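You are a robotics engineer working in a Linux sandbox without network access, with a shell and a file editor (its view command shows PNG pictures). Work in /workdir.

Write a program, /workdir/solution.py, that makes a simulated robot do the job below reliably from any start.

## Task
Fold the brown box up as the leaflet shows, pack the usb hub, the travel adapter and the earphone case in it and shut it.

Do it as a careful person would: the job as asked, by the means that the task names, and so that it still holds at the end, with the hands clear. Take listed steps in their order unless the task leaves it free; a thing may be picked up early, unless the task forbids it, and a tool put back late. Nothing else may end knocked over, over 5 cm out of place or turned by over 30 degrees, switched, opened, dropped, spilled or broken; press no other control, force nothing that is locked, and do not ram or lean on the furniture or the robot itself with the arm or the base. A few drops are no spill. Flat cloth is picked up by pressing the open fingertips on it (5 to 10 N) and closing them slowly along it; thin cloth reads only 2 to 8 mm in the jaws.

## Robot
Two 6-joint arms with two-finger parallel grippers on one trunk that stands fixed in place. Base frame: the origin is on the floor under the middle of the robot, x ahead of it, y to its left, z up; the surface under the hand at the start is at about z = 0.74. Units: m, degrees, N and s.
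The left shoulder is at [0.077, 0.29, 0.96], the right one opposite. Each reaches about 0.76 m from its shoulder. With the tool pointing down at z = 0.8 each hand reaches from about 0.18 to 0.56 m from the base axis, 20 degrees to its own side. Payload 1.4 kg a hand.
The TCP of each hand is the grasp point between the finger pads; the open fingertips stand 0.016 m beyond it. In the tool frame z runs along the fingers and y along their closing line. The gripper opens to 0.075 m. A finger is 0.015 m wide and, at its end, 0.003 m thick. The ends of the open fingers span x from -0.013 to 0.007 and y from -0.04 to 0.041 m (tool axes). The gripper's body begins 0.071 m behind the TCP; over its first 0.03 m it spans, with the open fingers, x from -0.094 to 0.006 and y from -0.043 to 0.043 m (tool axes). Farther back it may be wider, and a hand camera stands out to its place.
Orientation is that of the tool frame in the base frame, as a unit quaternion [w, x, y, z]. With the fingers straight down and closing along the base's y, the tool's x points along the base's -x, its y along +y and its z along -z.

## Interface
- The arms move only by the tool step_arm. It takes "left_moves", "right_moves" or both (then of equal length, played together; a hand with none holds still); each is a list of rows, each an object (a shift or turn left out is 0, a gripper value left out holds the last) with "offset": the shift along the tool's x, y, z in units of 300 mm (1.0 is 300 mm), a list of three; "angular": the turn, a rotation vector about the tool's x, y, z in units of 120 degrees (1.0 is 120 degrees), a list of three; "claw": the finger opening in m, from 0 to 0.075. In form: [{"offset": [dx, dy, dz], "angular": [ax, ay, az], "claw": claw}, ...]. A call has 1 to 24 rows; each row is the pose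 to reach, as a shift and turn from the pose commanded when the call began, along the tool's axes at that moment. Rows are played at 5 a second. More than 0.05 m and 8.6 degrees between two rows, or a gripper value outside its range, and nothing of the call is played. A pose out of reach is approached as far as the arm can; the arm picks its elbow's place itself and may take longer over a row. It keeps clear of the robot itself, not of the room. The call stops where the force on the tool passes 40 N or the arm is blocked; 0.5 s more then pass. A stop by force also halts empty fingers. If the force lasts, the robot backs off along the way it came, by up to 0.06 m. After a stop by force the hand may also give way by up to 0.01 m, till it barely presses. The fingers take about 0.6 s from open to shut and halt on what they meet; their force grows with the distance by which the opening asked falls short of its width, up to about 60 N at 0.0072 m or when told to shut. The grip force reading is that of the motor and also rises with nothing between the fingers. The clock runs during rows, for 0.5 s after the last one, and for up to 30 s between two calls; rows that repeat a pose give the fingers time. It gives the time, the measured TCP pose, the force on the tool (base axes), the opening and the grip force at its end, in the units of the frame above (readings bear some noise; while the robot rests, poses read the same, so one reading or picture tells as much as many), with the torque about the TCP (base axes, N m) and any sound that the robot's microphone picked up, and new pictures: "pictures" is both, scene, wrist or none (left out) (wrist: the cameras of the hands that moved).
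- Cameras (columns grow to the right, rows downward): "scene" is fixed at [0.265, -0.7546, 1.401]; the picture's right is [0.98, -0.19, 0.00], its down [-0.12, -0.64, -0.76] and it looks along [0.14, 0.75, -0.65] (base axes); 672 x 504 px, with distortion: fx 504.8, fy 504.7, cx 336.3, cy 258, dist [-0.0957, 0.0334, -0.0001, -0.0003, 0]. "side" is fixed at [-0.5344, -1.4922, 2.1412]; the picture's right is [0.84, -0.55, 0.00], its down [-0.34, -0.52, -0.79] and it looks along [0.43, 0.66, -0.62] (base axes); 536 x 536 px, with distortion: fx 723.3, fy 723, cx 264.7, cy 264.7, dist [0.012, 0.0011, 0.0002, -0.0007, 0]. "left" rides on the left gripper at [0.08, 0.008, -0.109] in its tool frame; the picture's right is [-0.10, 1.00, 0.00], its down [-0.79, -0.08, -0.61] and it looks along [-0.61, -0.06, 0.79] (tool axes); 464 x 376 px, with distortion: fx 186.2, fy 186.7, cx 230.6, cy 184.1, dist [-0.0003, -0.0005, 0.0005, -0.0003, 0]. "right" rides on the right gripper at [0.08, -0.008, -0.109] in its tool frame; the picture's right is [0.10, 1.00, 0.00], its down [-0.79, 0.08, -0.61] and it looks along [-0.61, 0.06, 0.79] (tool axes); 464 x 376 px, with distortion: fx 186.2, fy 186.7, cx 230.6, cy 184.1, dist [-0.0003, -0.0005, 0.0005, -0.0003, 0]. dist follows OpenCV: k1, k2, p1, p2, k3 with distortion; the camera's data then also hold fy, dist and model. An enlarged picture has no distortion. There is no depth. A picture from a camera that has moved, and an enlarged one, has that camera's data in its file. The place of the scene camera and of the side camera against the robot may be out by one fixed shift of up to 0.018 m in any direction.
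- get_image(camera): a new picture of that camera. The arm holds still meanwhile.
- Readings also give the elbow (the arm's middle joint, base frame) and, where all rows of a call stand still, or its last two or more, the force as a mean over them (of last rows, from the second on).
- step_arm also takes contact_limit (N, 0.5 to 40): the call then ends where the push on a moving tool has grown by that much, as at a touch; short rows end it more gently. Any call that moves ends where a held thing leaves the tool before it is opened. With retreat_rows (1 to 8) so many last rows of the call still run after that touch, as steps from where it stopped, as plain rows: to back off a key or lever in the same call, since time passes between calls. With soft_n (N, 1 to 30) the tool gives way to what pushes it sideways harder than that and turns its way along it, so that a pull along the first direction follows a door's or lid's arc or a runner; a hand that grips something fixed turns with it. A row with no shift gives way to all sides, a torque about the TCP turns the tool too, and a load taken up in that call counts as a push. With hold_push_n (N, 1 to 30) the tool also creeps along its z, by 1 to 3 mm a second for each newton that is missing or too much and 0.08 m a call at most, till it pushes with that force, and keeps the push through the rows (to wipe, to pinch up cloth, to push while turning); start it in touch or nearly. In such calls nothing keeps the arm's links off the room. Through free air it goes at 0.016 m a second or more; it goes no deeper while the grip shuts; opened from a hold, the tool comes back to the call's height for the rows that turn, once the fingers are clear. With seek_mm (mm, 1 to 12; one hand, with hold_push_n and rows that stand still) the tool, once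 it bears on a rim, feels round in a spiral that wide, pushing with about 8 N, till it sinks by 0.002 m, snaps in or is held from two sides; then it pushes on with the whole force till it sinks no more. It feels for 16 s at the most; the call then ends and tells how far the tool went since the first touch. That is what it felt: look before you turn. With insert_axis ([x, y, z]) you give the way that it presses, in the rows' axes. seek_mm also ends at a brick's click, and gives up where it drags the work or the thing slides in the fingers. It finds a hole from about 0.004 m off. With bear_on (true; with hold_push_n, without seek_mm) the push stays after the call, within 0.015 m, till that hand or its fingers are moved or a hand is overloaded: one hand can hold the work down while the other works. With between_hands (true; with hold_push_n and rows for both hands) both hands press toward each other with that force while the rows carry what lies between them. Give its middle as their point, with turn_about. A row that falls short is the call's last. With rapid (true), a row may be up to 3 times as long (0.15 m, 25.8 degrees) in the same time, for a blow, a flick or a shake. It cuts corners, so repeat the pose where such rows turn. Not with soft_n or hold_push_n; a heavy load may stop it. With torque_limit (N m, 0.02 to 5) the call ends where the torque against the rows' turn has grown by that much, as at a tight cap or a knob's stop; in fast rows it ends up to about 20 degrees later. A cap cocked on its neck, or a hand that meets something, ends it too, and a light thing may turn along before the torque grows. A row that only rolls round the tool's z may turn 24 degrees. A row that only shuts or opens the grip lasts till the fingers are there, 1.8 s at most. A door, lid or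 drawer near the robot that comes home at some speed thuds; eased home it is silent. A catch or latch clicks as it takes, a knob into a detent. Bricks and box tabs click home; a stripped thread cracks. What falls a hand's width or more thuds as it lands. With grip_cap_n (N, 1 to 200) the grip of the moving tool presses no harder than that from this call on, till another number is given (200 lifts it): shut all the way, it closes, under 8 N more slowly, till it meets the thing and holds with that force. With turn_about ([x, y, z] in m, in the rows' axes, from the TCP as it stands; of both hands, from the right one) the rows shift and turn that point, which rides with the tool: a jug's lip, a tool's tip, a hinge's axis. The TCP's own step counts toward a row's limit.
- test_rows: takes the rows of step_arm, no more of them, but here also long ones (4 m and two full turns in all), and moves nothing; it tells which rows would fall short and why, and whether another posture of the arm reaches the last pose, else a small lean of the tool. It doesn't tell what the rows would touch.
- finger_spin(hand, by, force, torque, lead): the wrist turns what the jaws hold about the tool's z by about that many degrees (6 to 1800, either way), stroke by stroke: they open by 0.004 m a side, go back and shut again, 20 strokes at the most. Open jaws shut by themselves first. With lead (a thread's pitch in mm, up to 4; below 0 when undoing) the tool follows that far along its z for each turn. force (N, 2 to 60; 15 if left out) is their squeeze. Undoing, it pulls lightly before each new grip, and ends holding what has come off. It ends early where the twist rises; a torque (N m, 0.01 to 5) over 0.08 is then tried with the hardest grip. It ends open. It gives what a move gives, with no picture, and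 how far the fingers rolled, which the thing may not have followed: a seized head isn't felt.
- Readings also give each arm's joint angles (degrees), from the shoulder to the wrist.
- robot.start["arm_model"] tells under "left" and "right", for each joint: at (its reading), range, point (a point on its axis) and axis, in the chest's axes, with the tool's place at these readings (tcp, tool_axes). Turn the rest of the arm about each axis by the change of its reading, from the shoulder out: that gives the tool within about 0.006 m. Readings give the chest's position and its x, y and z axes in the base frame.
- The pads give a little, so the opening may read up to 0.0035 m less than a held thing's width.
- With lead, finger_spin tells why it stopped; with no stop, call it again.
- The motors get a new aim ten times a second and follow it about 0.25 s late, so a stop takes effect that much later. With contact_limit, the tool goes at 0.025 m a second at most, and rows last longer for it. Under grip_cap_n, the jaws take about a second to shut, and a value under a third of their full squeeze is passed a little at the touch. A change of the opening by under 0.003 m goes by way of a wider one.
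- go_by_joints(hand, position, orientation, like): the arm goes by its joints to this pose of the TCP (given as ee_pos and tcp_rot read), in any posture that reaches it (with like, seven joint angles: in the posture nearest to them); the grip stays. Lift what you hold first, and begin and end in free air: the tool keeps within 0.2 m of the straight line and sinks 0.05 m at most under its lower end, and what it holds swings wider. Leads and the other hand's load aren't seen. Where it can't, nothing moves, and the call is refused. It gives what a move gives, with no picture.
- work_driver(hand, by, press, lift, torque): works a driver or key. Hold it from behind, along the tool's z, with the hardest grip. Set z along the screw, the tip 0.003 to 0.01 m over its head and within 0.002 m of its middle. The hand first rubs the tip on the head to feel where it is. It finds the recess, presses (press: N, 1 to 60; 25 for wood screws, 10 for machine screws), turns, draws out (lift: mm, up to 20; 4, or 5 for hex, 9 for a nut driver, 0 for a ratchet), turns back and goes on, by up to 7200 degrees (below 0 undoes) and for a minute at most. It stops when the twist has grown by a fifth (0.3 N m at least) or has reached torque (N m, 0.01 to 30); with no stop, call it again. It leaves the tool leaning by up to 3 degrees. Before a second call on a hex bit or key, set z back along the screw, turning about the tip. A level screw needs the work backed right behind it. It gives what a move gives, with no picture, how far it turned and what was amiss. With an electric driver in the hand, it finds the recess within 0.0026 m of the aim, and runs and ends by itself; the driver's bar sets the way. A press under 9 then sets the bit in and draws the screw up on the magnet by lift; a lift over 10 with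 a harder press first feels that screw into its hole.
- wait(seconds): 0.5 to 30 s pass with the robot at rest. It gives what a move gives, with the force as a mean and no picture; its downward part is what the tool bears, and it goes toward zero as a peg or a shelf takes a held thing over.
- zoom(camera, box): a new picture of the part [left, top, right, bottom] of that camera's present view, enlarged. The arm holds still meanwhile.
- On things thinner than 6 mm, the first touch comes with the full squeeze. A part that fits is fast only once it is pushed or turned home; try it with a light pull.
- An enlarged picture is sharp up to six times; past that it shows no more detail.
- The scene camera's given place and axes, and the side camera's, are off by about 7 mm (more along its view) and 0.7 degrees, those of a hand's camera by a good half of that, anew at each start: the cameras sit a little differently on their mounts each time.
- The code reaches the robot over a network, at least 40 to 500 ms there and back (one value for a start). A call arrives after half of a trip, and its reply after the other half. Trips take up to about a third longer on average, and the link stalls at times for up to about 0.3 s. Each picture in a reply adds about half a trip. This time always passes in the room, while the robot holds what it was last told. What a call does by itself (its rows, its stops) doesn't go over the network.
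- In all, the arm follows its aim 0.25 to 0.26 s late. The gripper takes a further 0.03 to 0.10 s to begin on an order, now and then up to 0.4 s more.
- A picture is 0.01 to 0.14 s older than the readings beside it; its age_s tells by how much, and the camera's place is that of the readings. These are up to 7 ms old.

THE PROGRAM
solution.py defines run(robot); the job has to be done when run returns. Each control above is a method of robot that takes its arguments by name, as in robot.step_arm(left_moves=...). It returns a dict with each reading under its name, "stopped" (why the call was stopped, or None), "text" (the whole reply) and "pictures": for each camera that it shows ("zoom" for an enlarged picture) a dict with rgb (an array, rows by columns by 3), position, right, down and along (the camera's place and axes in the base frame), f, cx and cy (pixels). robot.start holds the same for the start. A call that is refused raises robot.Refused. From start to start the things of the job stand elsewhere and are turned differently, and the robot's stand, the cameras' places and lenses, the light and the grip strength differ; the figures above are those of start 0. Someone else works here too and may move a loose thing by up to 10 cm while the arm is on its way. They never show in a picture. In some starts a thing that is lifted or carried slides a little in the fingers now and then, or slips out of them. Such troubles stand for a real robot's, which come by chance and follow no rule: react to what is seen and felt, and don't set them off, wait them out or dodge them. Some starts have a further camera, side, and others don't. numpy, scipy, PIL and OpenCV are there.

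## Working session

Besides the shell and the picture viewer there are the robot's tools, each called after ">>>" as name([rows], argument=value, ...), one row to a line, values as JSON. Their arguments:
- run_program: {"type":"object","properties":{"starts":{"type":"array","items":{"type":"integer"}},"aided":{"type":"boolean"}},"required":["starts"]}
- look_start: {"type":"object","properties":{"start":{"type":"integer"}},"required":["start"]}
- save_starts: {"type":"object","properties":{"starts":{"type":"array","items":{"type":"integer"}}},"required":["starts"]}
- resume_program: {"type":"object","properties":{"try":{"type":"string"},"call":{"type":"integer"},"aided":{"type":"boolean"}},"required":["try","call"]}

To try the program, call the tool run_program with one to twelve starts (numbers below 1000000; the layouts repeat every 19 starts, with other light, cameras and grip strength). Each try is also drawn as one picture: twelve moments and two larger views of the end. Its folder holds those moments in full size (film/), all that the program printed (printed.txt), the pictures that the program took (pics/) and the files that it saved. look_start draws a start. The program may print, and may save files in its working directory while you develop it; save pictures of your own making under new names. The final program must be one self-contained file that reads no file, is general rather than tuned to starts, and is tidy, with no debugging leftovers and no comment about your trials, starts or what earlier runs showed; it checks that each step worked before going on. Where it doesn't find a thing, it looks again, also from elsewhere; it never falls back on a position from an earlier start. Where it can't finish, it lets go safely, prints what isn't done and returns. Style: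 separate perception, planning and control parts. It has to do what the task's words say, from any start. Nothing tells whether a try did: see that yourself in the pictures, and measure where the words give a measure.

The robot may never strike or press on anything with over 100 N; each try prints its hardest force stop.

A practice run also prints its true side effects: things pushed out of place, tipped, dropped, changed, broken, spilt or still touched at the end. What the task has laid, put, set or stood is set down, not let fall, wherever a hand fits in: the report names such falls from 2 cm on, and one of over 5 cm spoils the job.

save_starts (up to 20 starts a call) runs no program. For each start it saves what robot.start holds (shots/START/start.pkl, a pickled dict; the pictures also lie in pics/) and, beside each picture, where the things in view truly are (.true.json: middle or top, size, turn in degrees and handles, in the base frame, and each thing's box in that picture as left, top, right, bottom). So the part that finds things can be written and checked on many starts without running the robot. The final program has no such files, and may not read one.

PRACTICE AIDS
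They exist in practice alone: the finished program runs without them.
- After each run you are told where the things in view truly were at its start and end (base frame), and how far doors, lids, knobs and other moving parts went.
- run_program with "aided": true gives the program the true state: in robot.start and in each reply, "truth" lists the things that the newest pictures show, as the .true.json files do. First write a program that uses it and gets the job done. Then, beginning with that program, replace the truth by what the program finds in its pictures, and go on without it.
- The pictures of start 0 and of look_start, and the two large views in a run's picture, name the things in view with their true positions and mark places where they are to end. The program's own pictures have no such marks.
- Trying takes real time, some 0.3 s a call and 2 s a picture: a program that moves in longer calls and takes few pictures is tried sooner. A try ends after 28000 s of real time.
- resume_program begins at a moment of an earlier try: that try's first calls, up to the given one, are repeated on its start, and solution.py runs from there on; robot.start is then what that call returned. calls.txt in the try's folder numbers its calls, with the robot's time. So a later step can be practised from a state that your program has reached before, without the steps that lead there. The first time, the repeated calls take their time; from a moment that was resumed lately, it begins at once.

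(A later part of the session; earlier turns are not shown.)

>>> run_program(starts=[19,20,21,25,26,27,30,33,34,35,36,37], aided=true)

```text
start 19: the program ran to its end; ended at 1441 s after 666 calls; force stops 0; side effects: none; picture: runs/101_start19/film.png
truly, at the start (base frame, m): brown box middle [0.357, -0.037, 0.741], turned 174.0 degrees; usb hub middle [0.577, 0.141, 0.749], turned -31.0 degrees; brown box inside top [0.357, -0.039, 0.743], turned 174.0 degrees; travel adapter middle [0.551, -0.027, 0.754], turned 99.0 degrees; earphone case middle [0.551, -0.166, 0.752], turned 84.0 degrees; brown box right front ear middle [0.262, 0.085, 0.741], turned to -0.0 degrees (shut 90.0, open 0.0); brown box right side middle [0.25, -0.027, 0.741], turned to -0.0 degrees (shut 90.0, open 0.0); brown box front wall middle [0.368, 0.074, 0.741], turned to -0.0 degrees (shut 90.0, open 0.0); brown box wall top middle [0.371, 0.103, 0.741], turned to -0.0 degrees (shut 90.0, open 0.0); brown box inner wall middle [0.374, 0.131, 0.741], turned to -0.0 degrees (shut 90.0, open 0.0); brown box back wall middle [0.346, -0.149, 0.741], turned to -0.0 degrees (shut 90.0, open 0.0); brown box right back ear middle [0.239, -0.138, 0.741], turned to 0.0 degrees (shut 90.0, open 0.0); brown box lid middle [0.335, -0.256, 0.741], turned to 0.0 degrees (shut 90.0, open 0.0); brown box right lid wing middle [0.238, -0.249, 0.741], turned to 0.0 degrees (shut 90.0, open 0.0); brown box left back ear middle [0.452, -0.159, 0.741], turned to 0.0 degrees (shut 90.0, open 0.0); brown box left front ear middle [0.475, 0.064, 0.741], turned to -0.0 degrees (shut 90.0, open 0.0)
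truly, at the end (base frame, m): brown box middle [0.397, 0.025, 0.741], turned 179.0 degrees; usb hub middle [0.394, -0.011, 0.752], turned 0.0 degrees; brown box inside top [0.397, 0.023, 0.743], turned 179.0 degrees; travel adapter middle [0.428, 0.058, 0.757], turned 89.0 degrees; earphone case middle [0.363, 0.05, 0.755], turned -1.0 degrees; brown box wall top middle [0.398, 0.109, 0.793], turned to 79.0 degrees (shut 90.0, open 0.0); brown box right front ear middle [0.345, 0.109, 0.767], turned to 89.6 degrees (shut 90.0, open 0.0); brown box front wall middle [0.398, 0.112, 0.767], turned to 89.6 degrees (shut 90.0, open 0.0); brown box inner wall middle [0.398, 0.105, 0.769], turned to 100.0 degrees (shut 90.0, open 0.0); brown box lid flap middle [0.398, 0.1, 0.765], turned to 85.6 degrees (shut 90.0, open 0.0); brown box left front ear middle [0.45, 0.108, 0.767], turned to 89.6 degrees (shut 90.0, open 0.0); door lever middle [0.089, 0.514, 1.021], turned to -0.0 degrees (shut 0.0, open 40.0); brown box right back ear middle [0.343, -0.057, 0.767], turned to 91.2 degrees (shut 90.0, open 0.0); brown box back wall middle [0.396, -0.062, 0.767], turned to 88.0 degrees (shut 90.0, open 0.0); brown box right side middle [0.315, 0.026, 0.767], turned to 89.7 degrees (shut 90.0, open 0.0); lattice grid middle [0.412, -0.545, 0.749], turned 0.0 degrees
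truly, parts that move: brown box right front ear turns from 90 (shut) to 0 (open) degrees: -0 at the start, -21.5 to 149.6 on the way, 89.6 at the end; brown box right side turns from 90 (shut) to 0 (open) degrees: -0 at the start, -0 to 144 on the way, 89.7 at the end; brown box front wall turns from 90 (shut) to 0 (open) degrees: -0 at the start, -0.3 to 90.6 on the way, 89.6 at the end; brown box wall top turns from 90 (shut) to 0 (open) degrees: -0 at the start, -0 to 81.3 on the way, 79 at the end; brown box inner wall turns from 90 (shut) to 0 (open) degrees: -0 at the start, -0 to 137.3 on the way, 100 at the end; brown box back wall turns from 90 (shut) to 0 (open) degrees: -0 at the start, -0.3 to 90.6 on the way, 88 at the end; brown box right back ear turns from 90 (shut) to 0 (open) degrees: 0 at the start, -21.5 to 160.7 on the way, 91.2 at the end; brown box lid turns from 90 (shut) to 0 (open) degrees: 0 at the start, -0.8 to 94.3 on the way, 94.3 at the end
ok 666

start 20: the program ran to its end; ended at 1520 s after 706 calls; force stops 1, the hardest at 40 N; side effects: none; picture: runs/101_start20/film.png
truly, at the start (base frame, m): brown box middle [0.357, -0.096, 0.741], turned -175.0 degrees; usb hub middle [0.551, 0.055, 0.749], turned 100.0 degrees; brown box inside top [0.357, -0.098, 0.743], turned -175.0 degrees; travel adapter middle [0.583, 0.181, 0.754], turned -69.0 degrees; earphone case middle [0.557, -0.272, 0.752], turned 179.0 degrees; brown box back wall middle [0.366, -0.208, 0.741], turned to -0.0 degrees (shut 90.0, open 0.0); brown box right back ear middle [0.259, -0.216, 0.741], turned to 0.0 degrees (shut 90.0, open 0.0); brown box inner wall middle [0.343, 0.073, 0.741], turned to 0.0 degrees (shut 90.0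, open 0.0); brown box lid middle [0.375, -0.314, 0.741], turned to 0.0 degrees (shut 90.0, open 0.0); brown box wall top middle [0.345, 0.045, 0.741], turned to -0.0 degrees (shut 90.0, open 0.0); brown box right lid wing middle [0.278, -0.326, 0.741], turned to 0.0 degrees (shut 90.0, open 0.0); brown box right side middle [0.25, -0.105, 0.741], turned to -0.0 degrees (shut 90.0, open 0.0); brown box left back ear middle [0.473, -0.199, 0.741], turned to 0.0 degrees (shut 90.0, open 0.0); brown box front wall middle [0.348, 0.016, 0.741], turned to -0.0 degrees (shut 90.0, open 0.0); brown box right front ear middle [0.241, 0.008, 0.741], turned to -0.0 degrees (shut 90.0, open 0.0); brown box left lid wing middle [0.471, -0.31, 0.741], turned to 0.0 degrees (shut 90.0, open 0.0)
truly, at the end (base frame, m): brown box middle [0.4, 0.03, 0.741], turned 179.0 degrees; usb hub middle [0.395, -0.005, 0.752], turned 179.0 degrees; brown box inside top [0.4, 0.028, 0.743], turned 179.0 degrees; earphone case middle [0.371, 0.057, 0.755], turned 179.0 degrees; brown box wall top middle [0.402, 0.113, 0.793], turned to 79.3 degrees (shut 90.0, open 0.0); brown box front wall middle [0.402, 0.117, 0.767], turned to 89.5 degrees (shut 90.0, open 0.0); brown box inner wall middle [0.402, 0.11, 0.769], turned to 99.7 degrees (shut 90.0, open 0.0); brown box lid flap middle [0.402, 0.105, 0.767], turned to 86.0 degrees (shut 90.0, open 0.0); brown box left front ear middle [0.454, 0.112, 0.767], turned to 89.6 degrees (shut 90.0, open 0.0); door lever middle [0.089, 0.514, 1.021], turned to -0.0 degrees (shut 0.0, open 40.0); brown box right back ear middle [0.346, -0.052, 0.767], turned to 90.5 degrees (shut 90.0, open 0.0); brown box right side middle [0.319, 0.031, 0.767],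 turned to 89.6 degrees (shut 90.0, open 0.0); brown box back wall middle [0.399, -0.058, 0.767], turned to 87.7 degrees (shut 90.0, open 0.0); brown box right lid wing middle [0.323, 0.027, 0.77], turned to 89.1 degrees (shut 90.0, open 0.0); brown box lid middle [0.4, 0.023, 0.79], turned to 93.8 degrees (shut 90.0, open 0.0); lattice grid middle [0.412, -0.545, 0.749], turned 0.0 degrees
truly, parts that move: brown box back wall turns from 90 (shut) to 0 (open) degrees: -0 at the start, -0.4 to 90.5 on the way, 87.7 at the end; brown box right back ear turns from 90 (shut) to 0 (open) degrees: 0 at the start, -24.4 to 160.2 on the way, 90.5 at the end; brown box inner wall turns from 90 (shut) to 0 (open) degrees: 0 at the start, 0 to 138.5 on the way, 99.7 at the end; brown box lid turns from 90 (shut) to 0 (open) degrees: 0 at the start, -2.3 to 94.1 on the way, 93.8 at the end; brown box wall top turns from 90 (shut) to 0 (open) degrees: -0 at the start, -0 to 80.9 on the way, 79.3 at the end; brown box right lid wing turns from 90 (shut) to 0 (open) degrees: 0 at the start, 0 to 156.9 on the way, 89.1 at the end; brown box right side turns from 90 (shut) to 0 (open) degrees: -0 at the start, -0 to 145.1 on the way, 89.6 at the end; brown box left back ear turns from 90 (shut) to 0 (open) degrees: 0 at the start, -14.4 to 156.6 on the way, 90.5 at the end
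ok 706

start 21: the program ran to its end; ended at 1470 s after 701 calls; force stops 1, the hardest at 40 N; side effects: none; picture: runs/101_start21/film.png
truly, at the start (base frame, m): brown box middle [0.395, -0.042, 0.741], turned -153.0 degrees; usb hub middle [0.587, 0.229, 0.749], turned 70.0 degrees; brown box inside top [0.396, -0.044, 0.743], turned -153.0 degrees; travel adapter middle [0.602, 0.04, 0.754], turned -133.0 degrees; earphone case middle [0.603, -0.16, 0.754], turned 119.0 degrees; brown box inner wall middle [0.319, 0.109, 0.741], turned to 0.0 degrees (shut 90.0, open 0.0); brown box right side middle [0.299, -0.09, 0.741], turned to 0.0 degrees (shut 90.0, open 0.0); brown box wall top middle [0.332, 0.084, 0.741], turned to 0.0 degrees (shut 90.0, open 0.0); brown box front wall middle [0.345, 0.058, 0.741], turned to 0.0 degrees (shut 90.0, open 0.0); brown box right back ear middle [0.349, -0.19, 0.741], turned to 0.0 degrees (shut 90.0, open 0.0); brown box right front ear middle [0.249, 0.01, 0.741], turned to 0.0 degrees (shut 90.0, open 0.0); brown box left front ear middle [0.441, 0.106, 0.742], turned to -0.0 degrees (shut 90.0, open 0.0); brown box back wall middle [0.445, -0.143, 0.741], turned to -0.0 degrees (shut 90.0, open 0.0); brown box right lid wing middle [0.408, -0.285, 0.742], turned to -0.0 degrees (shut 90.0, open 0.0); brown box left side middle [0.491, 0.005, 0.742], turned to -0.0 degrees (shut 90.0, open 0.0); brown box lid middle [0.493, -0.239, 0.742], turned to 0.0 degrees (shut 90.0, open 0.0)
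truly, at the end (base frame, m): brown box middle [0.401, 0.03, 0.741], turned 177.0 degrees; usb hub middle [0.503, 0.308, 0.749], turned 179.0 degrees; brown box inside top [0.401, 0.028, 0.743], turned 177.0 degrees; travel adapter middle [0.377, 0.294, 0.754], turned -177.0 degrees; earphone case middle [0.273, 0.315, 0.752], turned 101.0 degrees; brown box lid flap middle [0.386, -0.292, 0.742], turned to 0.1 degrees (shut 90.0, open 0.0); brown box right lid wing middle [0.294, -0.188, 0.742], turned to 0.1 degrees (shut 90.0, open 0.0); brown box lid middle [0.39, -0.189, 0.742], turned to -0.3 degrees (shut 90.0, open 0.0); brown box right front ear middle [0.353, 0.115, 0.767], turned to 89.6 degrees (shut 90.0, open 0.0); brown box wall top middle [0.405, 0.113, 0.793], turned to 87.1 degrees (shut 90.0, open 0.0); brown box front wall middle [0.405, 0.116, 0.767], turned to 89.4 degrees (shut 90.0, open 0.0); brown box inner wall middle [0.405, 0.109, 0.768], turned to 92.1 degrees (shut 90.0, open 0.0); brown box left lid wing middle [0.487, -0.197, 0.742], turned to 0.1 degrees (shut 90.0, open 0.0); brown box left front ear middle [0.457, 0.11, 0.767], turned to 89.6 degrees (shut 90.0, open 0.0); door lever middle [0.089, 0.514, 1.021], turned to -0.0 degrees (shut 0.0, open 40.0); brown box right back ear middle [0.344, -0.051, 0.767], turned to 90.7 degrees (shut 90.0, open 0.0)
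truly, parts that move: brown box inner wall turns from 90 (shut) to 0 (open) degrees: 0 at the start, 0 to 138.8 on the way, 92.1 at the end; brown box right side turns from 90 (shut) to 0 (open) degrees: 0 at the start, 0 to 151.6 on the way, 90 at the end; brown box wall top turns from 90 (shut) to 0 (open) degrees: 0 at the start, 0 to 89.2 on the way, 87.1 at the end; brown box front wall turns from 90 (shut) to 0 (open) degrees: 0 at the start, -0.2 to 90.6 on the way, 89.4 at the end; brown box right back ear turns from 90 (shut) to 0 (open) degrees: 0 at the start, -46.6 to 156 on the way, 90.7 at the end; brown box right front ear turns from 90 (shut) to 0 (open) degrees: 0 at the start, -46.6 to 151.4 on the way, 89.6 at the end; brown box left front ear turns from 90 (shut) to 0 (open) degrees: -0 at the start, -16 to 146.3 on the way, 89.6 at the end; brown box back wall turns from 90 (shut) to 0 (open) degrees: -0 at the start, -0.2 to 0.3 on the way, 0.2 at the end
FAILED lock the front wall Trouble("the tabs haven't clicked")

start 25: the program ran to its end; ended at 1657 s after 784 calls; force stops 0; side effects: none; picture: runs/101_start25/film.png
truly, at the start (base frame, m): brown box middle [0.304, 0.0, 0.741], turned -157.0 degrees; usb hub middle [0.51, 0.148, 0.749], turned 61.0 degrees; brown box inside top [0.304, -0.001, 0.743], turned -157.0 degrees; travel adapter middle [0.516, 0.047, 0.754], turned 24.0 degrees; earphone case middle [0.594, -0.173, 0.752], turned 66.0 degrees; brown box lid middle [0.388, -0.202, 0.741], turned to 0.0 degrees (shut 90.0, open 0.0); brown box back wall middle [0.347, -0.103, 0.741], turned to -0.0 degrees (shut 90.0, open 0.0); brown box right lid wing middle [0.3, -0.242, 0.741], turned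 to 0.0 degrees (shut 90.0, open 0.0); brown box right back ear middle [0.248, -0.144, 0.741], turned to 0.0 degrees (shut 90.0, open 0.0); brown box left lid wing middle [0.479, -0.168, 0.741], turned to 0.0 degrees (shut 90.0, open 0.0); brown box lid flap middle [0.428, -0.296, 0.741], turned to 0.0 degrees (shut 90.0, open 0.0); brown box left back ear middle [0.445, -0.061, 0.741], turned to 0.0 degrees (shut 90.0, open 0.0); brown box left front ear middle [0.359, 0.145, 0.741], turned to -0.0 degrees (shut 90.0, open 0.0); brown box wall top middle [0.249, 0.13, 0.741], turned to -0.0 degrees (shut 90.0, open 0.0); brown box front wall middle [0.26, 0.104, 0.741], turned to -0.0 degrees (shut 90.0, open 0.0); brown box inner wall middle [0.238, 0.157, 0.741], turned to 0.0 degrees (shut 90.0, open 0.0)
truly, at the end (base frame, m): brown box middle [0.398, 0.058, 0.741], turned 179.0 degrees; usb hub middle [0.395, 0.02, 0.752], turned 0.0 degrees; brown box inside top [0.398, 0.056, 0.743], turned 179.0 degrees; travel adapter middle [0.43, 0.089, 0.757], turned -90.0 degrees; earphone case middle [0.367, 0.082, 0.755], turned -1.0 degrees; brown box wall top middle [0.398, 0.141, 0.793], turned to 78.2 degrees (shut 90.0, open 0.0); brown box right front ear middle [0.347, 0.142, 0.766], turned to 89.6 degrees (shut 90.0, open 0.0); lattice grid middle [0.362, -0.445, 0.749], turned 0.0 degrees; brown box front wall middle [0.398, 0.144, 0.767], turned to 89.6 degrees (shut 90.0, open 0.0); brown box inner wall middle [0.398, 0.137, 0.769], turned to 100.8 degrees (shut 90.0, open 0.0); brown box lid flap middle [0.398, 0.134, 0.765], turned to 87.9 degrees (shut 90.0, open 0.0); brown box left front ear middle [0.451, 0.14, 0.767], turned to 89.6 degrees (shut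 90.0, open 0.0); brown box right side middle [0.317, 0.058, 0.767], turned to 91.3 degrees (shut 90.0, open 0.0); brown box right lid wing middle [0.32, 0.056, 0.769], turned to 89.6 degrees (shut 90.0, open 0.0); brown box lid middle [0.397, 0.053, 0.789], turned to 92.3 degrees (shut 90.0, open 0.0); brown box right back ear middle [0.344, -0.025, 0.766], turned to 90.3 degrees (shut 90.0, open 0.0)
truly, parts that move: brown box lid turns from 90 (shut) to 0 (open) degrees: 0 at the start, -1.4 to 92.3 on the way, 92.3 at the end; brown box back wall turns from 90 (shut) to 0 (open) degrees: -0 at the start, -0.1 to 90.5 on the way, 90 at the end; brown box right lid wing turns from 90 (shut) to 0 (open) degrees: 0 at the start, 0 to 156.4 on the way, 89.6 at the end; brown box right back ear turns from 90 (shut) to 0 (open) degrees: 0 at the start, -68.1 to 156.3 on the way, 90.3 at the end; brown box left lid wing turns from 90 (shut) to 0 (open) degrees: 0 at the start, 0 to 149.6 on the way, 88 at the end; brown box lid flap turns from 90 (shut) to 0 (open) degrees: 0 at the start, 0 to 111.4 on the way, 87.9 at the end; brown box left back ear turns from 90 (shut) to 0 (open) degrees: 0 at the start, -22.8 to 154.7 on the way, 90.1 at the end; brown box left front ear turns from 90 (shut) to 0 (open) degrees: -0 at the start, -22.8 to 150.8 on the way, 89.6 at the end
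ok 784

start 26: the program ran to its end; ended at 1617 s after 691 calls; force stops 0; side effects: none; picture: runs/101_start26/film.png
truly, at the start (base frame, m): brown box middle [0.366, 0.018, 0.741], turned 166.0 degrees; usb hub middle [0.527, 0.242, 0.749], turned 126.0 degrees; brown box inside top [0.365, 0.016, 0.743], turned 166.0 degrees; travel adapter middle [0.53, -0.091, 0.754], turned -51.0 degrees; earphone case middle [0.533, -0.241, 0.752], turned -70.0 degrees; brown box left lid wing middle [0.404, -0.222, 0.741], turned to 0.0 degrees (shut 90.0, open 0.0); brown box lid middle [0.311, -0.195, 0.741], turned to 0.0 degrees (shut 90.0, open 0.0); brown box left back ear middle [0.442, -0.117, 0.741], turned to 0.0 degrees (shut 90.0, open 0.0); brown box back wall middle [0.338, -0.091, 0.741], turned to -0.0 degrees (shut 90.0, open 0.0); brown box right front ear middle [0.29, 0.153, 0.741], turned to -0.0 degrees (shut 90.0, open 0.0); brown box lid flap middle [0.286, -0.294, 0.741], turned to 0.0 degrees (shut 90.0, open 0.0); brown box front wall middle [0.394, 0.127, 0.741], turned to -0.0 degrees (shut 90.0, open 0.0); brown box right side middle [0.262, 0.044, 0.741], turned to -0.0 degrees (shut 90.0, open 0.0); brown box wall top middle [0.401, 0.155, 0.741], turned to -0.0 degrees (shut 90.0, open 0.0); brown box right lid wing middle [0.217, -0.174, 0.741], turned to 0.0 degrees (shut 90.0, open 0.0); brown box inner wall middle [0.408, 0.182, 0.741], turned to -0.0 degrees (shut 90.0, open 0.0)
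truly, at the end (base frame, m): brown box middle [0.401, 0.059, 0.741], turned 179.0 degrees; brown box inside top [0.401, 0.057, 0.743], turned 179.0 degrees; travel adapter middle [0.433, 0.091, 0.757], turned -91.0 degrees; brown box wall top middle [0.402, 0.142, 0.793], turned to 78.2 degrees (shut 90.0, open 0.0); brown box right front ear middle [0.35, 0.143, 0.767], turned to 89.6 degrees (shut 90.0, open 0.0); brown box front wall middle [0.402, 0.146, 0.767], turned to 89.6 degrees (shut 90.0, open 0.0); brown box inner wall middle [0.402, 0.139, 0.769], turned to 100.8 degrees (shut 90.0, open 0.0); brown box lid flap middle [0.402, 0.134, 0.767], turned to 86.2 degrees (shut 90.0, open 0.0); lattice grid middle [0.362, -0.495, 0.749], turned 0.0 degrees; brown box left front ear middle [0.455, 0.142, 0.767], turned to 89.6 degrees (shut 90.0, open 0.0); brown box right side middle [0.32, 0.06, 0.767], turned to 89.6 degrees (shut 90.0, open 0.0); brown box right lid wing middle [0.324, 0.056, 0.771], turned to 89.4 degrees (shut 90.0, open 0.0); brown box lid middle [0.401, 0.052, 0.79], turned to 93.6 degrees (shut 90.0, open 0.0); brown box right back ear middle [0.347, -0.023, 0.767], turned to 91.2 degrees (shut 90.0, open 0.0); brown box back wall middle [0.4, -0.029, 0.767], turned to 87.8 degrees (shut 90.0, open 0.0); brown box left lid wing middle [0.477, 0.054, 0.771], turned to 93.8 degrees (shut 90.0, open 0.0)
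truly, parts that move: brown box left lid wing turns from 90 (shut) to 0 (open) degrees: 0 at the start, 0 to 159.5 on the way, 93.8 at the end; brown box lid turns from 90 (shut) to 0 (open) degrees: 0 at the start, -1.4 to 93.6 on the way, 93.6 at the end; brown box left back ear turns from 90 (shut) to 0 (open) degrees: 0 at the start, -14.1 to 158.1 on the way, 91.4 at the end; brown box back wall turns from 90 (shut) to 0 (open) degrees: -0 at the start, -0.9 to 90.5 on the way, 87.8 at the end; brown box right front ear turns from 90 (shut) to 0 (open) degrees: -0 at the start, -23.9 to 146.6 on the way, 89.6 at the end; brown box lid flap turns from 90 (shut) to 0 (open) degrees: 0 at the start, 0 to 115.1 on the way, 86.2 at the end; brown box front wall turns from 90 (shut) to 0 (open) degrees: -0 at the start, -0.2 to 90.6 on the way, 89.6 at the end; brown box right side turns from 90 (shut) to 0 (open) degrees: -0 at the start, -0 to 144.9 on the way, 89.6 at the end
ok 691

start 27: the program ran to its end; ended at 1435 s after 649 calls; force stops 2, the hardest at 40 N; side effects: none; picture: runs/101_start27/film.png
truly, at the start (base frame, m): brown box middle [0.315, 0.004, 0.741], turned -169.0 degrees; usb hub middle [0.467, 0.342, 0.749], turned 60.0 degrees; brown box inside top [0.315, 0.002, 0.743], turned -169.0 degrees; travel adapter middle [0.531, 0.153, 0.754], turned -97.0 degrees; earphone case middle [0.534, -0.095, 0.752], turned 6.0 degrees; brown box right side middle [0.209, -0.016, 0.741], turned to -0.0 degrees (shut 90.0, open 0.0); brown box right back ear middle [0.23, -0.126, 0.741], turned to 0.0 degrees (shut 90.0, open 0.0); brown box back wall middle [0.335, -0.106, 0.741], turned to -0.0 degrees (shut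 90.0, open 0.0); brown box inner wall middle [0.283, 0.171, 0.741], turned to 0.0 degrees (shut 90.0, open 0.0); brown box wall top middle [0.288, 0.143, 0.741], turned to -0.0 degrees (shut 90.0, open 0.0); brown box front wall middle [0.294, 0.114, 0.741], turned to -0.0 degrees (shut 90.0, open 0.0); brown box right front ear middle [0.188, 0.095, 0.741], turned to -0.0 degrees (shut 90.0, open 0.0); brown box left side middle [0.42, 0.024, 0.741], turned to -0.0 degrees (shut 90.0, open 0.0); brown box left front ear middle [0.399, 0.134, 0.741], turned to -0.0 degrees (shut 90.0, open 0.0); brown box left back ear middle [0.44, -0.086, 0.741], turned to 0.0 degrees (shut 90.0, open 0.0); brown box right lid wing middle [0.261, -0.233, 0.741], turned to 0.0 degrees (shut 90.0, open 0.0)
truly, at the end (base frame, m): brown box middle [0.388, 0.055, 0.741], turned 179.0 degrees; usb hub middle [0.467, 0.342, 0.749], turned 60.0 degrees; brown box inside top [0.388, 0.053, 0.743], turned 179.0 degrees; travel adapter middle [0.346, 0.334, 0.754], turned -180.0 degrees; earphone case middle [0.403, 0.427, 0.752], turned 9.0 degrees; brown box lid flap middle [0.38, -0.267, 0.742], turned to 0.1 degrees (shut 90.0, open 0.0); brown box wall top middle [0.39, 0.138, 0.793], turned to 87.7 degrees (shut 90.0, open 0.0); brown box right front ear middle [0.337, 0.139, 0.767], turned to 89.6 degrees (shut 90.0, open 0.0); brown box right lid wing middle [0.286, -0.165, 0.742], turned to 0.1 degrees (shut 90.0, open 0.0); lattice grid middle [0.362, -0.445, 0.749], turned 0.0 degrees; brown box front wall middle [0.39, 0.142, 0.767], turned to 89.4 degrees (shut 90.0, open 0.0); brown box lid middle [0.383, -0.164, 0.742], turned to -0.3 degrees (shut 90.0, open 0.0); brown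 box inner wall middle [0.39, 0.134, 0.768], turned to 91.5 degrees (shut 90.0, open 0.0); brown box left front ear middle [0.442, 0.137, 0.767], turned to 89.6 degrees (shut 90.0, open 0.0); brown box right side middle [0.306, 0.057, 0.767], turned to 89.2 degrees (shut 90.0, open 0.0); brown box left lid wing middle [0.479, -0.17, 0.742], turned to 0.1 degrees (shut 90.0, open 0.0)
truly, parts that move: brown box right side turns from 90 (shut) to 0 (open) degrees: -0 at the start, -0 to 149.7 on the way, 89.2 at the end; brown box right back ear turns from 90 (shut) to 0 (open) degrees: 0 at the start, -39.4 to 155.2 on the way, 90.3 at the end; brown box back wall turns from 90 (shut) to 0 (open) degrees: -0 at the start, -0.1 to 0.4 on the way, 0.2 at the end; brown box inner wall turns from 90 (shut) to 0 (open) degrees: 0 at the start, 0 to 134.5 on the way, 91.5 at the end; brown box wall top turns from 90 (shut) to 0 (open) degrees: -0 at the start, -0 to 89.5 on the way, 87.7 at the end; brown box front wall turns from 90 (shut) to 0 (open) degrees: -0 at the start, -0.3 to 90.6 on the way, 89.4 at the end; brown box right front ear turns from 90 (shut) to 0 (open) degrees: -0 at the start, -39.5 to 147.3 on the way, 89.6 at the end; brown box left side turns from 90 (shut) to 0 (open) degrees: -0 at the start, -0 to 142.6 on the way, 89.2 at the end
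FAILED lock the front wall Trouble("the tabs haven't clicked")

start 30: the program ran to its end; ended at 1542 s after 747 calls; force stops 0; side effects: none; picture: runs/101_start30/film.png
truly, at the start (base frame, m): brown box middle [0.341, 0.015, 0.741], turned -173.0 degrees; usb hub middle [0.574, 0.154, 0.749], turned -62.0 degrees; brown box inside top [0.341, 0.014, 0.743], turned -173.0 degrees; travel adapter middle [0.476, 0.306, 0.754], turned -91.0 degrees; earphone case middle [0.573, -0.025, 0.752], turned 65.0 degrees; brown box inner wall middle [0.321, 0.184, 0.741], turned to -0.0 degrees (shut 90.0, open 0.0); brown box right side middle [0.234, 0.003, 0.741], turned to -0.0 degrees (shut 90.0, open 0.0); brown box wall top middle [0.324, 0.155, 0.741], turned to -0.0 degrees (shut 90.0, open 0.0); brown box right back ear middle [0.248, -0.108, 0.741], turned to 0.0 degrees (shut 90.0, open 0.0); brown box front wall middle [0.328, 0.127, 0.741], turned to -0.0 degrees (shut 90.0, open 0.0); brown box back wall middle [0.354, -0.096, 0.741], turned to -0.0 degrees (shut 90.0, open 0.0); brown box left front ear middle [0.434, 0.14, 0.741], turned to -0.0 degrees (shut 90.0, open 0.0); brown box right front ear middle [0.221, 0.114, 0.741], turned to -0.0 degrees (shut 90.0, open 0.0); brown box right lid wing middle [0.271, -0.217, 0.741], turned to 0.0 degrees (shut 90.0, open 0.0); brown box left side middle [0.447, 0.028, 0.741], turned to -0.0 degrees (shut 90.0, open 0.0); brown box lid middle [0.367, -0.202, 0.741], turned to 0.0 degrees (shut 90.0, open 0.0)
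truly, at the end (base frame, m): brown box middle [0.402, 0.046, 0.741], turned 178.0 degrees; usb hub middle [0.399, 0.009, 0.752], turned -2.0 degrees; brown box inside top [0.402, 0.045, 0.743], turned 178.0 degrees; earphone case middle [0.372, 0.073, 0.755], turned -2.0 degrees; brown box wall top middle [0.405, 0.13, 0.793], turned to 78.5 degrees (shut 90.0, open 0.0); brown box right front ear middle [0.353, 0.132, 0.767], turned to 89.6 degrees (shut 90.0, open 0.0); brown box front wall middle [0.405, 0.133, 0.767], turned to 89.6 degrees (shut 90.0, open 0.0); brown box inner wall middle [0.405, 0.126, 0.769], turned to 100.6 degrees (shut 90.0, open 0.0); brown box lid flap middle [0.404, 0.121, 0.765], turned to 85.2 degrees (shut 90.0, open 0.0); brown box left front ear middle [0.457, 0.128, 0.767], turned to 89.6 degrees (shut 90.0, open 0.0); lattice grid middle [0.412, -0.495, 0.749], turned 0.0 degrees; brown box right side middle [0.32, 0.049, 0.767], turned to 90.3 degrees (shut 90.0, open 0.0); brown box right lid wing middle [0.325, 0.045, 0.769], turned to 89.7 degrees (shut 90.0, open 0.0); brown box lid middle [0.402, 0.039, 0.789], turned to 94.6 degrees (shut 90.0, open 0.0); brown box right back ear middle [0.346, -0.035, 0.767], turned to 89.9 degrees (shut 90.0, open 0.0); brown box back wall middle [0.399, -0.041, 0.767], turned to 87.7 degrees (shut 90.0, open 0.0)
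truly, parts that move: brown box inner wall turns from 90 (shut) to 0 (open) degrees: -0 at the start, -0 to 137.4 on the way, 100.6 at the end; brown box right side turns from 90 (shut) to 0 (open) degrees: -0 at the start, -0 to 158.1 on the way, 90.3 at the end; brown box wall top turns from 90 (shut) to 0 (open) degrees: -0 at the start, -0 to 80.7 on the way, 78.5 at the end; brown box right back ear turns from 90 (shut) to 0 (open) degrees: 0 at the start, -69 to 160.4 on the way, 89.9 at the end; brown box front wall turns from 90 (shut) to 0 (open) degrees: -0 at the start, -0.4 to 90.6 on the way, 89.6 at the end; brown box back wall turns from 90 (shut) to 0 (open) degrees: -0 at the start, -0.3 to 90.6 on the way, 87.7 at the end; brown box left front ear turns from 90 (shut) to 0 (open) degrees: -0 at the start, -15.7 to 146.1 on the way, 89.6 at the end; brown box right front ear turns from 90 (shut) to 0 (open) degrees: -0 at the start, -69.1 to 146.4 on the way, 89.6 at the end
ok 747

start 33: the program ran to its end; ended at 1944 s after 939 calls; force stops 0; side effects: none; picture: runs/101_start33/film.png
truly, at the start (base frame, m): brown box middle [0.381, 0.022, 0.742], turned -162.0 degrees; usb hub middle [0.549, -0.068, 0.752], turned 108.0 degrees; brown box inside top [0.381, 0.02, 0.743], turned -162.0 degrees; travel adapter middle [0.558, -0.278, 0.756], turned -99.0 degrees; earphone case middle [0.489, -0.25, 0.755], turned 83.0 degrees; brown box right side middle [0.279, -0.012, 0.742], turned to -0.0 degrees (shut 90.0, open 0.0); brown box right front ear middle [0.244, 0.095, 0.742], turned to -0.0 degrees (shut 90.0, open 0.0); lattice grid middle [0.362, -0.545, 0.749], turned 0.0 degrees; brown box front wall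 middle [0.345, 0.128, 0.742], turned to -0.0 degrees (shut 90.0, open 0.0); brown box wall top middle [0.336, 0.156, 0.742], turned to -0.0 degrees (shut 90.0, open 0.0); brown box right back ear middle [0.315, -0.118, 0.741], turned to 0.0 degrees (shut 90.0, open 0.0); brown box inner wall middle [0.327, 0.183, 0.742], turned to -0.0 degrees (shut 90.0, open 0.0); brown box back wall middle [0.416, -0.085, 0.741], turned to -0.0 degrees (shut 90.0, open 0.0); brown box left side middle [0.482, 0.056, 0.741], turned to -0.0 degrees (shut 90.0, open 0.0); brown box left front ear middle [0.447, 0.163, 0.741], turned to 0.0 degrees (shut 90.0, open 0.0); brown box left back ear middle [0.518, -0.05, 0.741], turned to -0.0 degrees (shut 90.0, open 0.0)
truly, at the end (base frame, m): brown box middle [0.397, 0.033, 0.741], turned 174.0 degrees; usb hub middle [0.385, -0.001, 0.752], turned 174.0 degrees; brown box inside top [0.397, 0.031, 0.743], turned 174.0 degrees; travel adapter middle [0.418, 0.056, 0.757], turned -94.0 degrees; earphone case middle [0.222, 0.324, 0.752], turned -75.0 degrees; brown box lid flap middle [0.371, -0.232, 0.88], turned to 55.3 degrees (shut 90.0, open 0.0); brown box right lid wing middle [0.302, -0.148, 0.833], turned to 89.4 degrees (shut 90.0, open 0.0); brown box lid middle [0.378, -0.164, 0.815], turned to -1.0 degrees (shut 90.0, open 0.0); brown box left lid wing middle [0.456, -0.163, 0.833], turned to 88.6 degrees (shut 90.0, open 0.0); brown box right front ear middle [0.353, 0.121, 0.768], turned to 89.6 degrees (shut 90.0, open 0.0); brown box wall top middle [0.405, 0.116, 0.793], turned to 78.8 degrees (shut 90.0, open 0.0); brown box front wall middle [0.405, 0.119, 0.767], turned to 89.5 degrees (shut 90.0, open 0.0);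 brown box inner wall middle [0.405, 0.112, 0.769], turned to 100.2 degrees (shut 90.0, open 0.0); brown box left front ear middle [0.458, 0.111, 0.768], turned to 89.6 degrees (shut 90.0, open 0.0); brown box back wall middle [0.387, -0.075, 0.756], turned to 34.0 degrees (shut 90.0, open 0.0); brown box right back ear middle [0.336, -0.045, 0.768], turned to 89.2 degrees (shut 90.0, open 0.0)
truly, parts that move: brown box right side turns from 90 (shut) to 0 (open) degrees: -0 at the start, -0 to 145.4 on the way, 88.7 at the end; brown box right front ear turns from 90 (shut) to 0 (open) degrees: -0 at the start, -25.3 to 149 on the way, 89.6 at the end; brown box front wall turns from 90 (shut) to 0 (open) degrees: -0 at the start, -0.2 to 90.6 on the way, 89.5 at the end; brown box wall top turns from 90 (shut) to 0 (open) degrees: -0 at the start, -0 to 80.9 on the way, 78.8 at the end; brown box right back ear turns from 90 (shut) to 0 (open) degrees: 0 at the start, -25.3 to 155.5 on the way, 89.2 at the end; brown box inner wall turns from 90 (shut) to 0 (open) degrees: -0 at the start, -0 to 123.6 on the way, 100.2 at the end; brown box back wall turns from 90 (shut) to 0 (open) degrees: -0 at the start, -0.7 to 87 on the way, 34 at the end; brown box left side turns from 90 (shut) to 0 (open) degrees: -0 at the start, -0 to 142.9 on the way, 88.7 at the end
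FAILED pack the items Trouble('there is no way to take the earphone case')

start 34: the program ran to its end; ended at 1713 s after 739 calls; force stops 1, the hardest at 40 N; side effects: none; picture: runs/101_start34/film.png
truly, at the start (base frame, m): brown box middle [0.372, 0.149, 0.742], turned -161.0 degrees; usb hub middle [0.513, 0.419, 0.749], turned 18.0 degrees; brown box inside top [0.373, 0.148, 0.743], turned -161.0 degrees; travel adapter middle [0.546, 0.028, 0.756], turned 121.0 degrees; earphone case middle [0.518, -0.13, 0.755], turned 125.0 degrees; brown box right lid wing middle [0.351, -0.093, 0.741], turned to 0.0 degrees (shut 90.0, open 0.0); brown box right back ear middle [0.306, 0.009, 0.742], turned to 0.0 degrees (shut 90.0, open 0.0); brown box front wall middle [0.336, 0.256, 0.742], turned to -0.0 degrees (shut 90.0, open 0.0); brown box lid middle [0.442, -0.059, 0.741], turned to 0.0 degrees (shut 90.0, open 0.0); brown box wall top middle [0.327, 0.283, 0.742], turned to 0.0 degrees (shut 90.0, open 0.0); brown box inner wall middle [0.318, 0.31, 0.742], turned to 0.0 degrees (shut 90.0, open 0.0); brown box right front ear middle [0.235, 0.222, 0.742], turned to -0.0 degrees (shut 90.0, open 0.0); brown box back wall middle [0.408, 0.043, 0.741], turned to -0.0 degrees (shut 90.0, open 0.0); brown box lid flap middle [0.475, -0.156, 0.741], turned to -0.0 degrees (shut 90.0, open 0.0); brown box right side middle [0.271, 0.115, 0.742], turned to -0.0 degrees (shut 90.0, open 0.0); brown box left front ear middle [0.438, 0.29, 0.741], turned to 0.0 degrees (shut 90.0, open 0.0)
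truly, at the end (base frame, m): brown box middle [0.385, 0.065, 0.741], turned 175.0 degrees; usb hub middle [0.374, 0.028, 0.752], turned -7.0 degrees; brown box inside top [0.385, 0.064, 0.743], turned 175.0 degrees; travel adapter middle [0.418, 0.092, 0.757], turned 86.0 degrees; earphone case middle [0.355, 0.091, 0.755], turned 173.0 degrees; lattice grid middle [0.362, -0.395, 0.749], turned 0.0 degrees; brown box wall top middle [0.392, 0.148, 0.793], turned to 77.9 degrees (shut 90.0, open 0.0); brown box right front ear middle [0.34, 0.153, 0.767], turned to 89.6 degrees (shut 90.0, open 0.0); brown box front wall middle [0.393, 0.152, 0.767], turned to 89.6 degrees (shut 90.0, open 0.0); brown box inner wall middle [0.392, 0.145, 0.769], turned to 101.1 degrees (shut 90.0, open 0.0); brown box lid flap middle [0.392, 0.14, 0.765], turned to 85.3 degrees (shut 90.0, open 0.0); brown box left front ear middle [0.445, 0.144, 0.767], turned to 89.6 degrees (shut 90.0, open 0.0); brown box right side middle [0.304, 0.072, 0.767], turned to 89.7 degrees (shut 90.0, open 0.0); brown box right lid wing middle [0.308, 0.067, 0.769], turned to 89.3 degrees (shut 90.0, open 0.0); brown box lid middle [0.385, 0.058, 0.789], turned to 94.5 degrees (shut 90.0, open 0.0); brown box left lid wing middle [0.46, 0.055, 0.769], turned to 95.2 degrees (shut 90.0, open 0.0)
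truly, parts that move: brown box right lid wing turns from 90 (shut) to 0 (open) degrees: 0 at the start, 0 to 156.2 on the way, 89.3 at the end; brown box right back ear turns from 90 (shut) to 0 (open) degrees: 0 at the start, -22.7 to 155.7 on the way, 89.8 at the end; brown box front wall turns from 90 (shut) to 0 (open) degrees: -0 at the start, -0.2 to 90.6 on the way, 89.6 at the end; brown box lid turns from 90 (shut) to 0 (open) degrees: 0 at the start, -0.6 to 94.6 on the way, 94.5 at the end; brown box wall top turns from 90 (shut) to 0 (open) degrees: 0 at the start, 0 to 80.2 on the way, 77.9 at the end; brown box inner wall turns from 90 (shut) to 0 (open) degrees: 0 at the start, 0 to 131.5 on the way, 101.1 at the end; brown box right front ear turns from 90 (shut) to 0 (open) degrees: -0 at the start, -22.8 to 151 on the way, 89.6 at the end; brown box back wall turns from 90 (shut) to 0 (open) degrees: -0 at the start, -0.2 to 90.5 on the way, 87.7 at the end
ok 739

start 35: the program ran to its end; ended at 1685 s after 746 calls; force stops 0; side effects: none; picture: runs/101_start35/film.png
truly, at the start (base frame, m): brown box middle [0.355, -0.095, 0.742], turned -168.0 degrees; usb hub middle [0.513, 0.123, 0.749], turned -105.0 degrees; brown box inside top [0.356, -0.097, 0.743], turned -168.0 degrees; travel adapter middle [0.546, -0.008, 0.754], turned 177.0 degrees; earphone case middle [0.516, -0.25, 0.754], turned -59.0 degrees; brown box back wall middle [0.378, -0.205, 0.742], turned to -0.0 degrees (shut 90.0, open 0.0); brown box inner wall middle [0.32, 0.071, 0.742], turned to -0.0 degrees (shut 90.0, open 0.0); brown box wall top middle [0.326, 0.043, 0.742], turned to -0.0 degrees (shut 90.0, open 0.0); brown box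 right front ear middle [0.227, -0.007, 0.741], turned to 0.0 degrees (shut 90.0, open 0.0); brown box front wall middle [0.332, 0.015, 0.742], turned to -0.0 degrees (shut 90.0, open 0.0); brown box right back ear middle [0.273, -0.226, 0.741], turned to 0.0 degrees (shut 90.0, open 0.0); brown box right side middle [0.25, -0.117, 0.741], turned to 0.0 degrees (shut 90.0, open 0.0); brown box left back ear middle [0.483, -0.182, 0.742], turned to 0.0 degrees (shut 90.0, open 0.0); brown box lid middle [0.4, -0.31, 0.742], turned to 0.0 degrees (shut 90.0, open 0.0); brown box left side middle [0.46, -0.073, 0.742], turned to -0.0 degrees (shut 90.0, open 0.0); brown box right lid wing middle [0.306, -0.333, 0.742], turned to -0.0 degrees (shut 90.0, open 0.0)
truly, at the end (base frame, m): brown box middle [0.402, 0.025, 0.741], turned -178.0 degrees; usb hub middle [0.397, -0.011, 0.752], turned -179.0 degrees; travel adapter middle [0.431, 0.057, 0.757], turned 92.0 degrees; brown box wall top middle [0.4, 0.108, 0.793], turned to 78.3 degrees (shut 90.0, open 0.0); brown box right front ear middle [0.347, 0.107, 0.767], turned to 89.6 degrees (shut 90.0, open 0.0); brown box front wall middle [0.399, 0.111, 0.767], turned to 89.6 degrees (shut 90.0, open 0.0); brown box inner wall middle [0.4, 0.104, 0.769], turned to 100.8 degrees (shut 90.0, open 0.0); brown box lid flap middle [0.4, 0.1, 0.765], turned to 85.2 degrees (shut 90.0, open 0.0); brown box left front ear middle [0.452, 0.109, 0.767], turned to 89.6 degrees (shut 90.0, open 0.0); brown box right back ear middle [0.351, -0.06, 0.767], turned to 89.6 degrees (shut 90.0, open 0.0); brown box back wall middle [0.404, -0.063, 0.767], turned to 87.7 degrees (shut 90.0, open 0.0); lattice grid middle [0.362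, -0.545, 0.749], turned 0.0 degrees; brown box right side middle [0.32, 0.022, 0.767], turned to 90.1 degrees (shut 90.0, open 0.0); brown box right lid wing middle [0.325, 0.018, 0.769], turned to 89.4 degrees (shut 90.0, open 0.0); brown box lid middle [0.402, 0.018, 0.789], turned to 94.6 degrees (shut 90.0, open 0.0); brown box left lid wing middle [0.478, 0.022, 0.769], turned to 92.3 degrees (shut 90.0, open 0.0)
truly, parts that move: brown box back wall turns from 90 (shut) to 0 (open) degrees: -0 at the start, -0.1 to 90.5 on the way, 87.7 at the end; brown box inner wall turns from 90 (shut) to 0 (open) degrees: -0 at the start, -0 to 138.8 on the way, 100.8 at the end; brown box wall top turns from 90 (shut) to 0 (open) degrees: -0 at the start, -0 to 80.6 on the way, 78.3 at the end; brown box right front ear turns from 90 (shut) to 0 (open) degrees: 0 at the start, -41.9 to 147.4 on the way, 89.6 at the end; brown box front wall turns from 90 (shut) to 0 (open) degrees: -0 at the start, -0.2 to 90.6 on the way, 89.6 at the end; brown box right back ear turns from 90 (shut) to 0 (open) degrees: 0 at the start, -41.8 to 158.9 on the way, 89.6 at the end; brown box right side turns from 90 (shut) to 0 (open) degrees: 0 at the start, 0 to 150.2 on the way, 90.1 at the end; brown box left back ear turns from 90 (shut) to 0 (open) degrees: 0 at the start, -17.9 to 158.2 on the way, 89.8 at the end
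ok 746

start 36: the program ran to its end; ended at 1472 s after 723 calls; force stops 1, the hardest at 40 N; side effects: none; picture: runs/101_start36/film.png
truly, at the start (base frame, m): brown box middle [0.361, 0.14, 0.742], turned 166.0 degrees; usb hub middle [0.538, 0.159, 0.751], turned 18.0 degrees; brown box inside top [0.361, 0.138, 0.743], turned 166.0 degrees; travel adapter middle [0.543, 0.066, 0.754], turned -134.0 degrees; earphone case middle [0.53, -0.146, 0.752], turned -69.0 degrees; brown box front wall middle [0.389, 0.249, 0.742], turned to 0.0 degrees (shut 90.0, open 0.0); brown box right side middle [0.257, 0.166, 0.742], turned to 0.0 degrees (shut 90.0, open 0.0); brown box right front ear middle [0.285, 0.275, 0.741], turned to 0.0 degrees (shut 90.0, open 0.0); brown box wall top middle [0.396, 0.277, 0.742], turned to -0.0 degrees (shut 90.0, open 0.0); brown box inner wall middle [0.403, 0.305, 0.742], turned to -0.0 degrees (shut 90.0, open 0.0); brown box left side middle [0.465, 0.114, 0.741], turned to -0.0 degrees (shut 90.0, open 0.0); brown box lid middle [0.308, -0.073, 0.742], turned to 0.0 degrees (shut 90.0, open 0.0); brown box back wall middle [0.334, 0.031, 0.742], turned to -0.0 degrees (shut 90.0, open 0.0); brown box left front ear middle [0.493, 0.223, 0.742], turned to 0.0 degrees (shut 90.0, open 0.0); brown box right lid wing middle [0.214, -0.052, 0.741], turned to 0.0 degrees (shut 90.0, open 0.0); brown box right back ear middle [0.231, 0.058, 0.742], turned to -0.0 degrees (shut 90.0, open 0.0)
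truly, at the end (base frame, m): brown box middle [0.381, 0.065, 0.741], turned -179.0 degrees; usb hub middle [0.376, 0.029, 0.752], turned 2.0 degrees; brown box inside top [0.381, 0.063, 0.743], turned -179.0 degrees; travel adapter middle [0.412, 0.1, 0.757], turned 92.0 degrees; earphone case middle [0.349, 0.092, 0.755], turned 1.0 degrees; brown box wall top middle [0.379, 0.148, 0.793], turned to 78.0 degrees (shut 90.0, open 0.0); lattice grid middle [0.362, -0.395, 0.749], turned 0.0 degrees; brown box right front ear middle [0.326, 0.147, 0.767], turned to 89.6 degrees (shut 90.0, open 0.0); brown box front wall middle [0.379, 0.152, 0.767], turned to 89.6 degrees (shut 90.0, open 0.0); brown box inner wall middle [0.379, 0.144, 0.769], turned to 101.0 degrees (shut 90.0, open 0.0); brown box lid flap middle [0.379, 0.141, 0.765], turned to 88.2 degrees (shut 90.0, open 0.0); brown box left front ear middle [0.431, 0.149, 0.767], turned to 89.6 degrees (shut 90.0, open 0.0); brown box right side middle [0.299, 0.063, 0.767], turned to 89.5 degrees (shut 90.0, open 0.0); brown box right lid wing middle [0.304, 0.06, 0.769], turned to 89.1 degrees (shut 90.0, open 0.0); brown box lid middle [0.381, 0.06, 0.789], turned to 92.1 degrees (shut 90.0, open 0.0); brown box right back ear middle [0.33, -0.02, 0.767], turned to 90.4 degrees (shut 90.0, open 0.0)
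truly, parts that move: brown box front wall turns from 90 (shut) to 0 (open) degrees: 0 at the start, -0.3 to 90.6 on the way, 89.6 at the end; brown box right side turns from 90 (shut) to 0 (open) degrees: 0 at the start, 0 to 146.2 on the way, 89.5 at the end; brown box right front ear turns from 90 (shut) to 0 (open) degrees: 0 at the start, -27.5 to 149.5 on the way, 89.6 at the end; brown box wall top turns from 90 (shut) to 0 (open) degrees: -0 at the start, -0 to 80.1 on the way, 78 at the end; brown box inner wall turns from 90 (shut) to 0 (open) degrees: -0 at the start, -0 to 132.4 on the way, 101 at the end; brown box left side turns from 90 (shut) to 0 (open) degrees: -0 at the start, -0 to 142.2 on the way, 89.5 at the end; brown box lid turns from 90 (shut) to 0 (open) degrees: 0 at the start, -3 to 92.1 on the way, 92.1 at the end; brown box back wall turns from 90 (shut) to 0 (open) degrees: -0 at the start, -0.3 to 90.5 on the way, 90.2 at the end
ok 723

start 37: the program ran to its end; ended at 1607 s after 720 calls; force stops 0; side effects: none; picture: runs/101_start37/film.png
truly, at the start (base frame, m): brown box middle [0.32, 0.051, 0.741], turned 178.0 degrees; usb hub middle [0.53, 0.223, 0.749], turned -22.0 degrees; brown box inside top [0.32, 0.049, 0.743], turned 178.0 degrees; travel adapter middle [0.522, 0.045, 0.754], turned -100.0 degrees; earphone case middle [0.527, -0.077, 0.752], turned -64.0 degrees; brown box wall top middle [0.323, 0.192, 0.741], turned to -0.0 degrees (shut 90.0, open 0.0); brown box front wall middle [0.323, 0.163, 0.741], turned to -0.0 degrees (shut 90.0, open 0.0); brown box back wall middle [0.317, -0.062, 0.741], turned to -0.0 degrees (shut 90.0, open 0.0); brown box right back ear middle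 [0.21, -0.058, 0.741], turned to 0.0 degrees (shut 90.0, open 0.0); brown box inner wall middle [0.324, 0.22, 0.741], turned to 0.0 degrees (shut 90.0, open 0.0); brown box left front ear middle [0.43, 0.16, 0.741], turned to -0.0 degrees (shut 90.0, open 0.0); brown box right side middle [0.212, 0.053, 0.741], turned to -0.0 degrees (shut 90.0, open 0.0); brown box lid middle [0.314, -0.169, 0.741], turned to 0.0 degrees (shut 90.0, open 0.0); brown box right lid wing middle [0.217, -0.169, 0.741], turned to 0.0 degrees (shut 90.0, open 0.0); brown box right front ear middle [0.216, 0.166, 0.741], turned to -0.0 degrees (shut 90.0, open 0.0); brown box left back ear middle [0.424, -0.064, 0.741], turned to 0.0 degrees (shut 90.0, open 0.0)
truly, at the end (base frame, m): brown box middle [0.394, 0.065, 0.741], turned 177.0 degrees; usb hub middle [0.389, 0.026, 0.752], turned -3.0 degrees; brown box inside top [0.393, 0.063, 0.743], turned 177.0 degrees; travel adapter middle [0.423, 0.083, 0.757], turned -1.0 degrees; earphone case middle [0.361, 0.089, 0.755], turned -2.0 degrees; lattice grid middle [0.362, -0.395, 0.749], turned 0.0 degrees; brown box wall top middle [0.399, 0.148, 0.793], turned to 81.7 degrees (shut 90.0, open 0.0); brown box front wall middle [0.399, 0.151, 0.767], turned to 89.5 degrees (shut 90.0, open 0.0); brown box inner wall middle [0.398, 0.144, 0.768], turned to 97.4 degrees (shut 90.0, open 0.0); brown box lid flap middle [0.398, 0.14, 0.766], turned to 85.7 degrees (shut 90.0, open 0.0); brown box left front ear middle [0.451, 0.145, 0.767], turned to 89.6 degrees (shut 90.0, open 0.0); brown box right side middle [0.312, 0.07, 0.767], turned to 89.6 degrees (shut 90.0, open 0.0); brown box right lid wing middle [0.316, 0.065, 0.77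], turned to 89.6 degrees (shut 90.0, open 0.0); brown box lid middle [0.393, 0.058, 0.79], turned to 94.1 degrees (shut 90.0, open 0.0); brown box right back ear middle [0.335, -0.015, 0.767], turned to 89.8 degrees (shut 90.0, open 0.0); brown box back wall middle [0.388, -0.023, 0.767], turned to 87.7 degrees (shut 90.0, open 0.0)
truly, parts that move: brown box wall top turns from 90 (shut) to 0 (open) degrees: -0 at the start, -0.1 to 83.4 on the way, 81.7 at the end; brown box front wall turns from 90 (shut) to 0 (open) degrees: -0 at the start, -0.4 to 90.6 on the way, 89.5 at the end; brown box back wall turns from 90 (shut) to 0 (open) degrees: -0 at the start, -0.5 to 90.5 on the way, 87.7 at the end; brown box right back ear turns from 90 (shut) to 0 (open) degrees: 0 at the start, -17.2 to 157.8 on the way, 89.8 at the end; brown box inner wall turns from 90 (shut) to 0 (open) degrees: 0 at the start, 0 to 136.7 on the way, 97.4 at the end; brown box left front ear turns from 90 (shut) to 0 (open) degrees: -0 at the start, -19.6 to 143.8 on the way, 89.6 at the end; brown box right side turns from 90 (shut) to 0 (open) degrees: -0 at the start, -0 to 142.5 on the way, 89.6 at the end; brown box lid turns from 90 (shut) to 0 (open) degrees: 0 at the start, -1.4 to 94.1 on the way, 94.1 at the end
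ok 720
```

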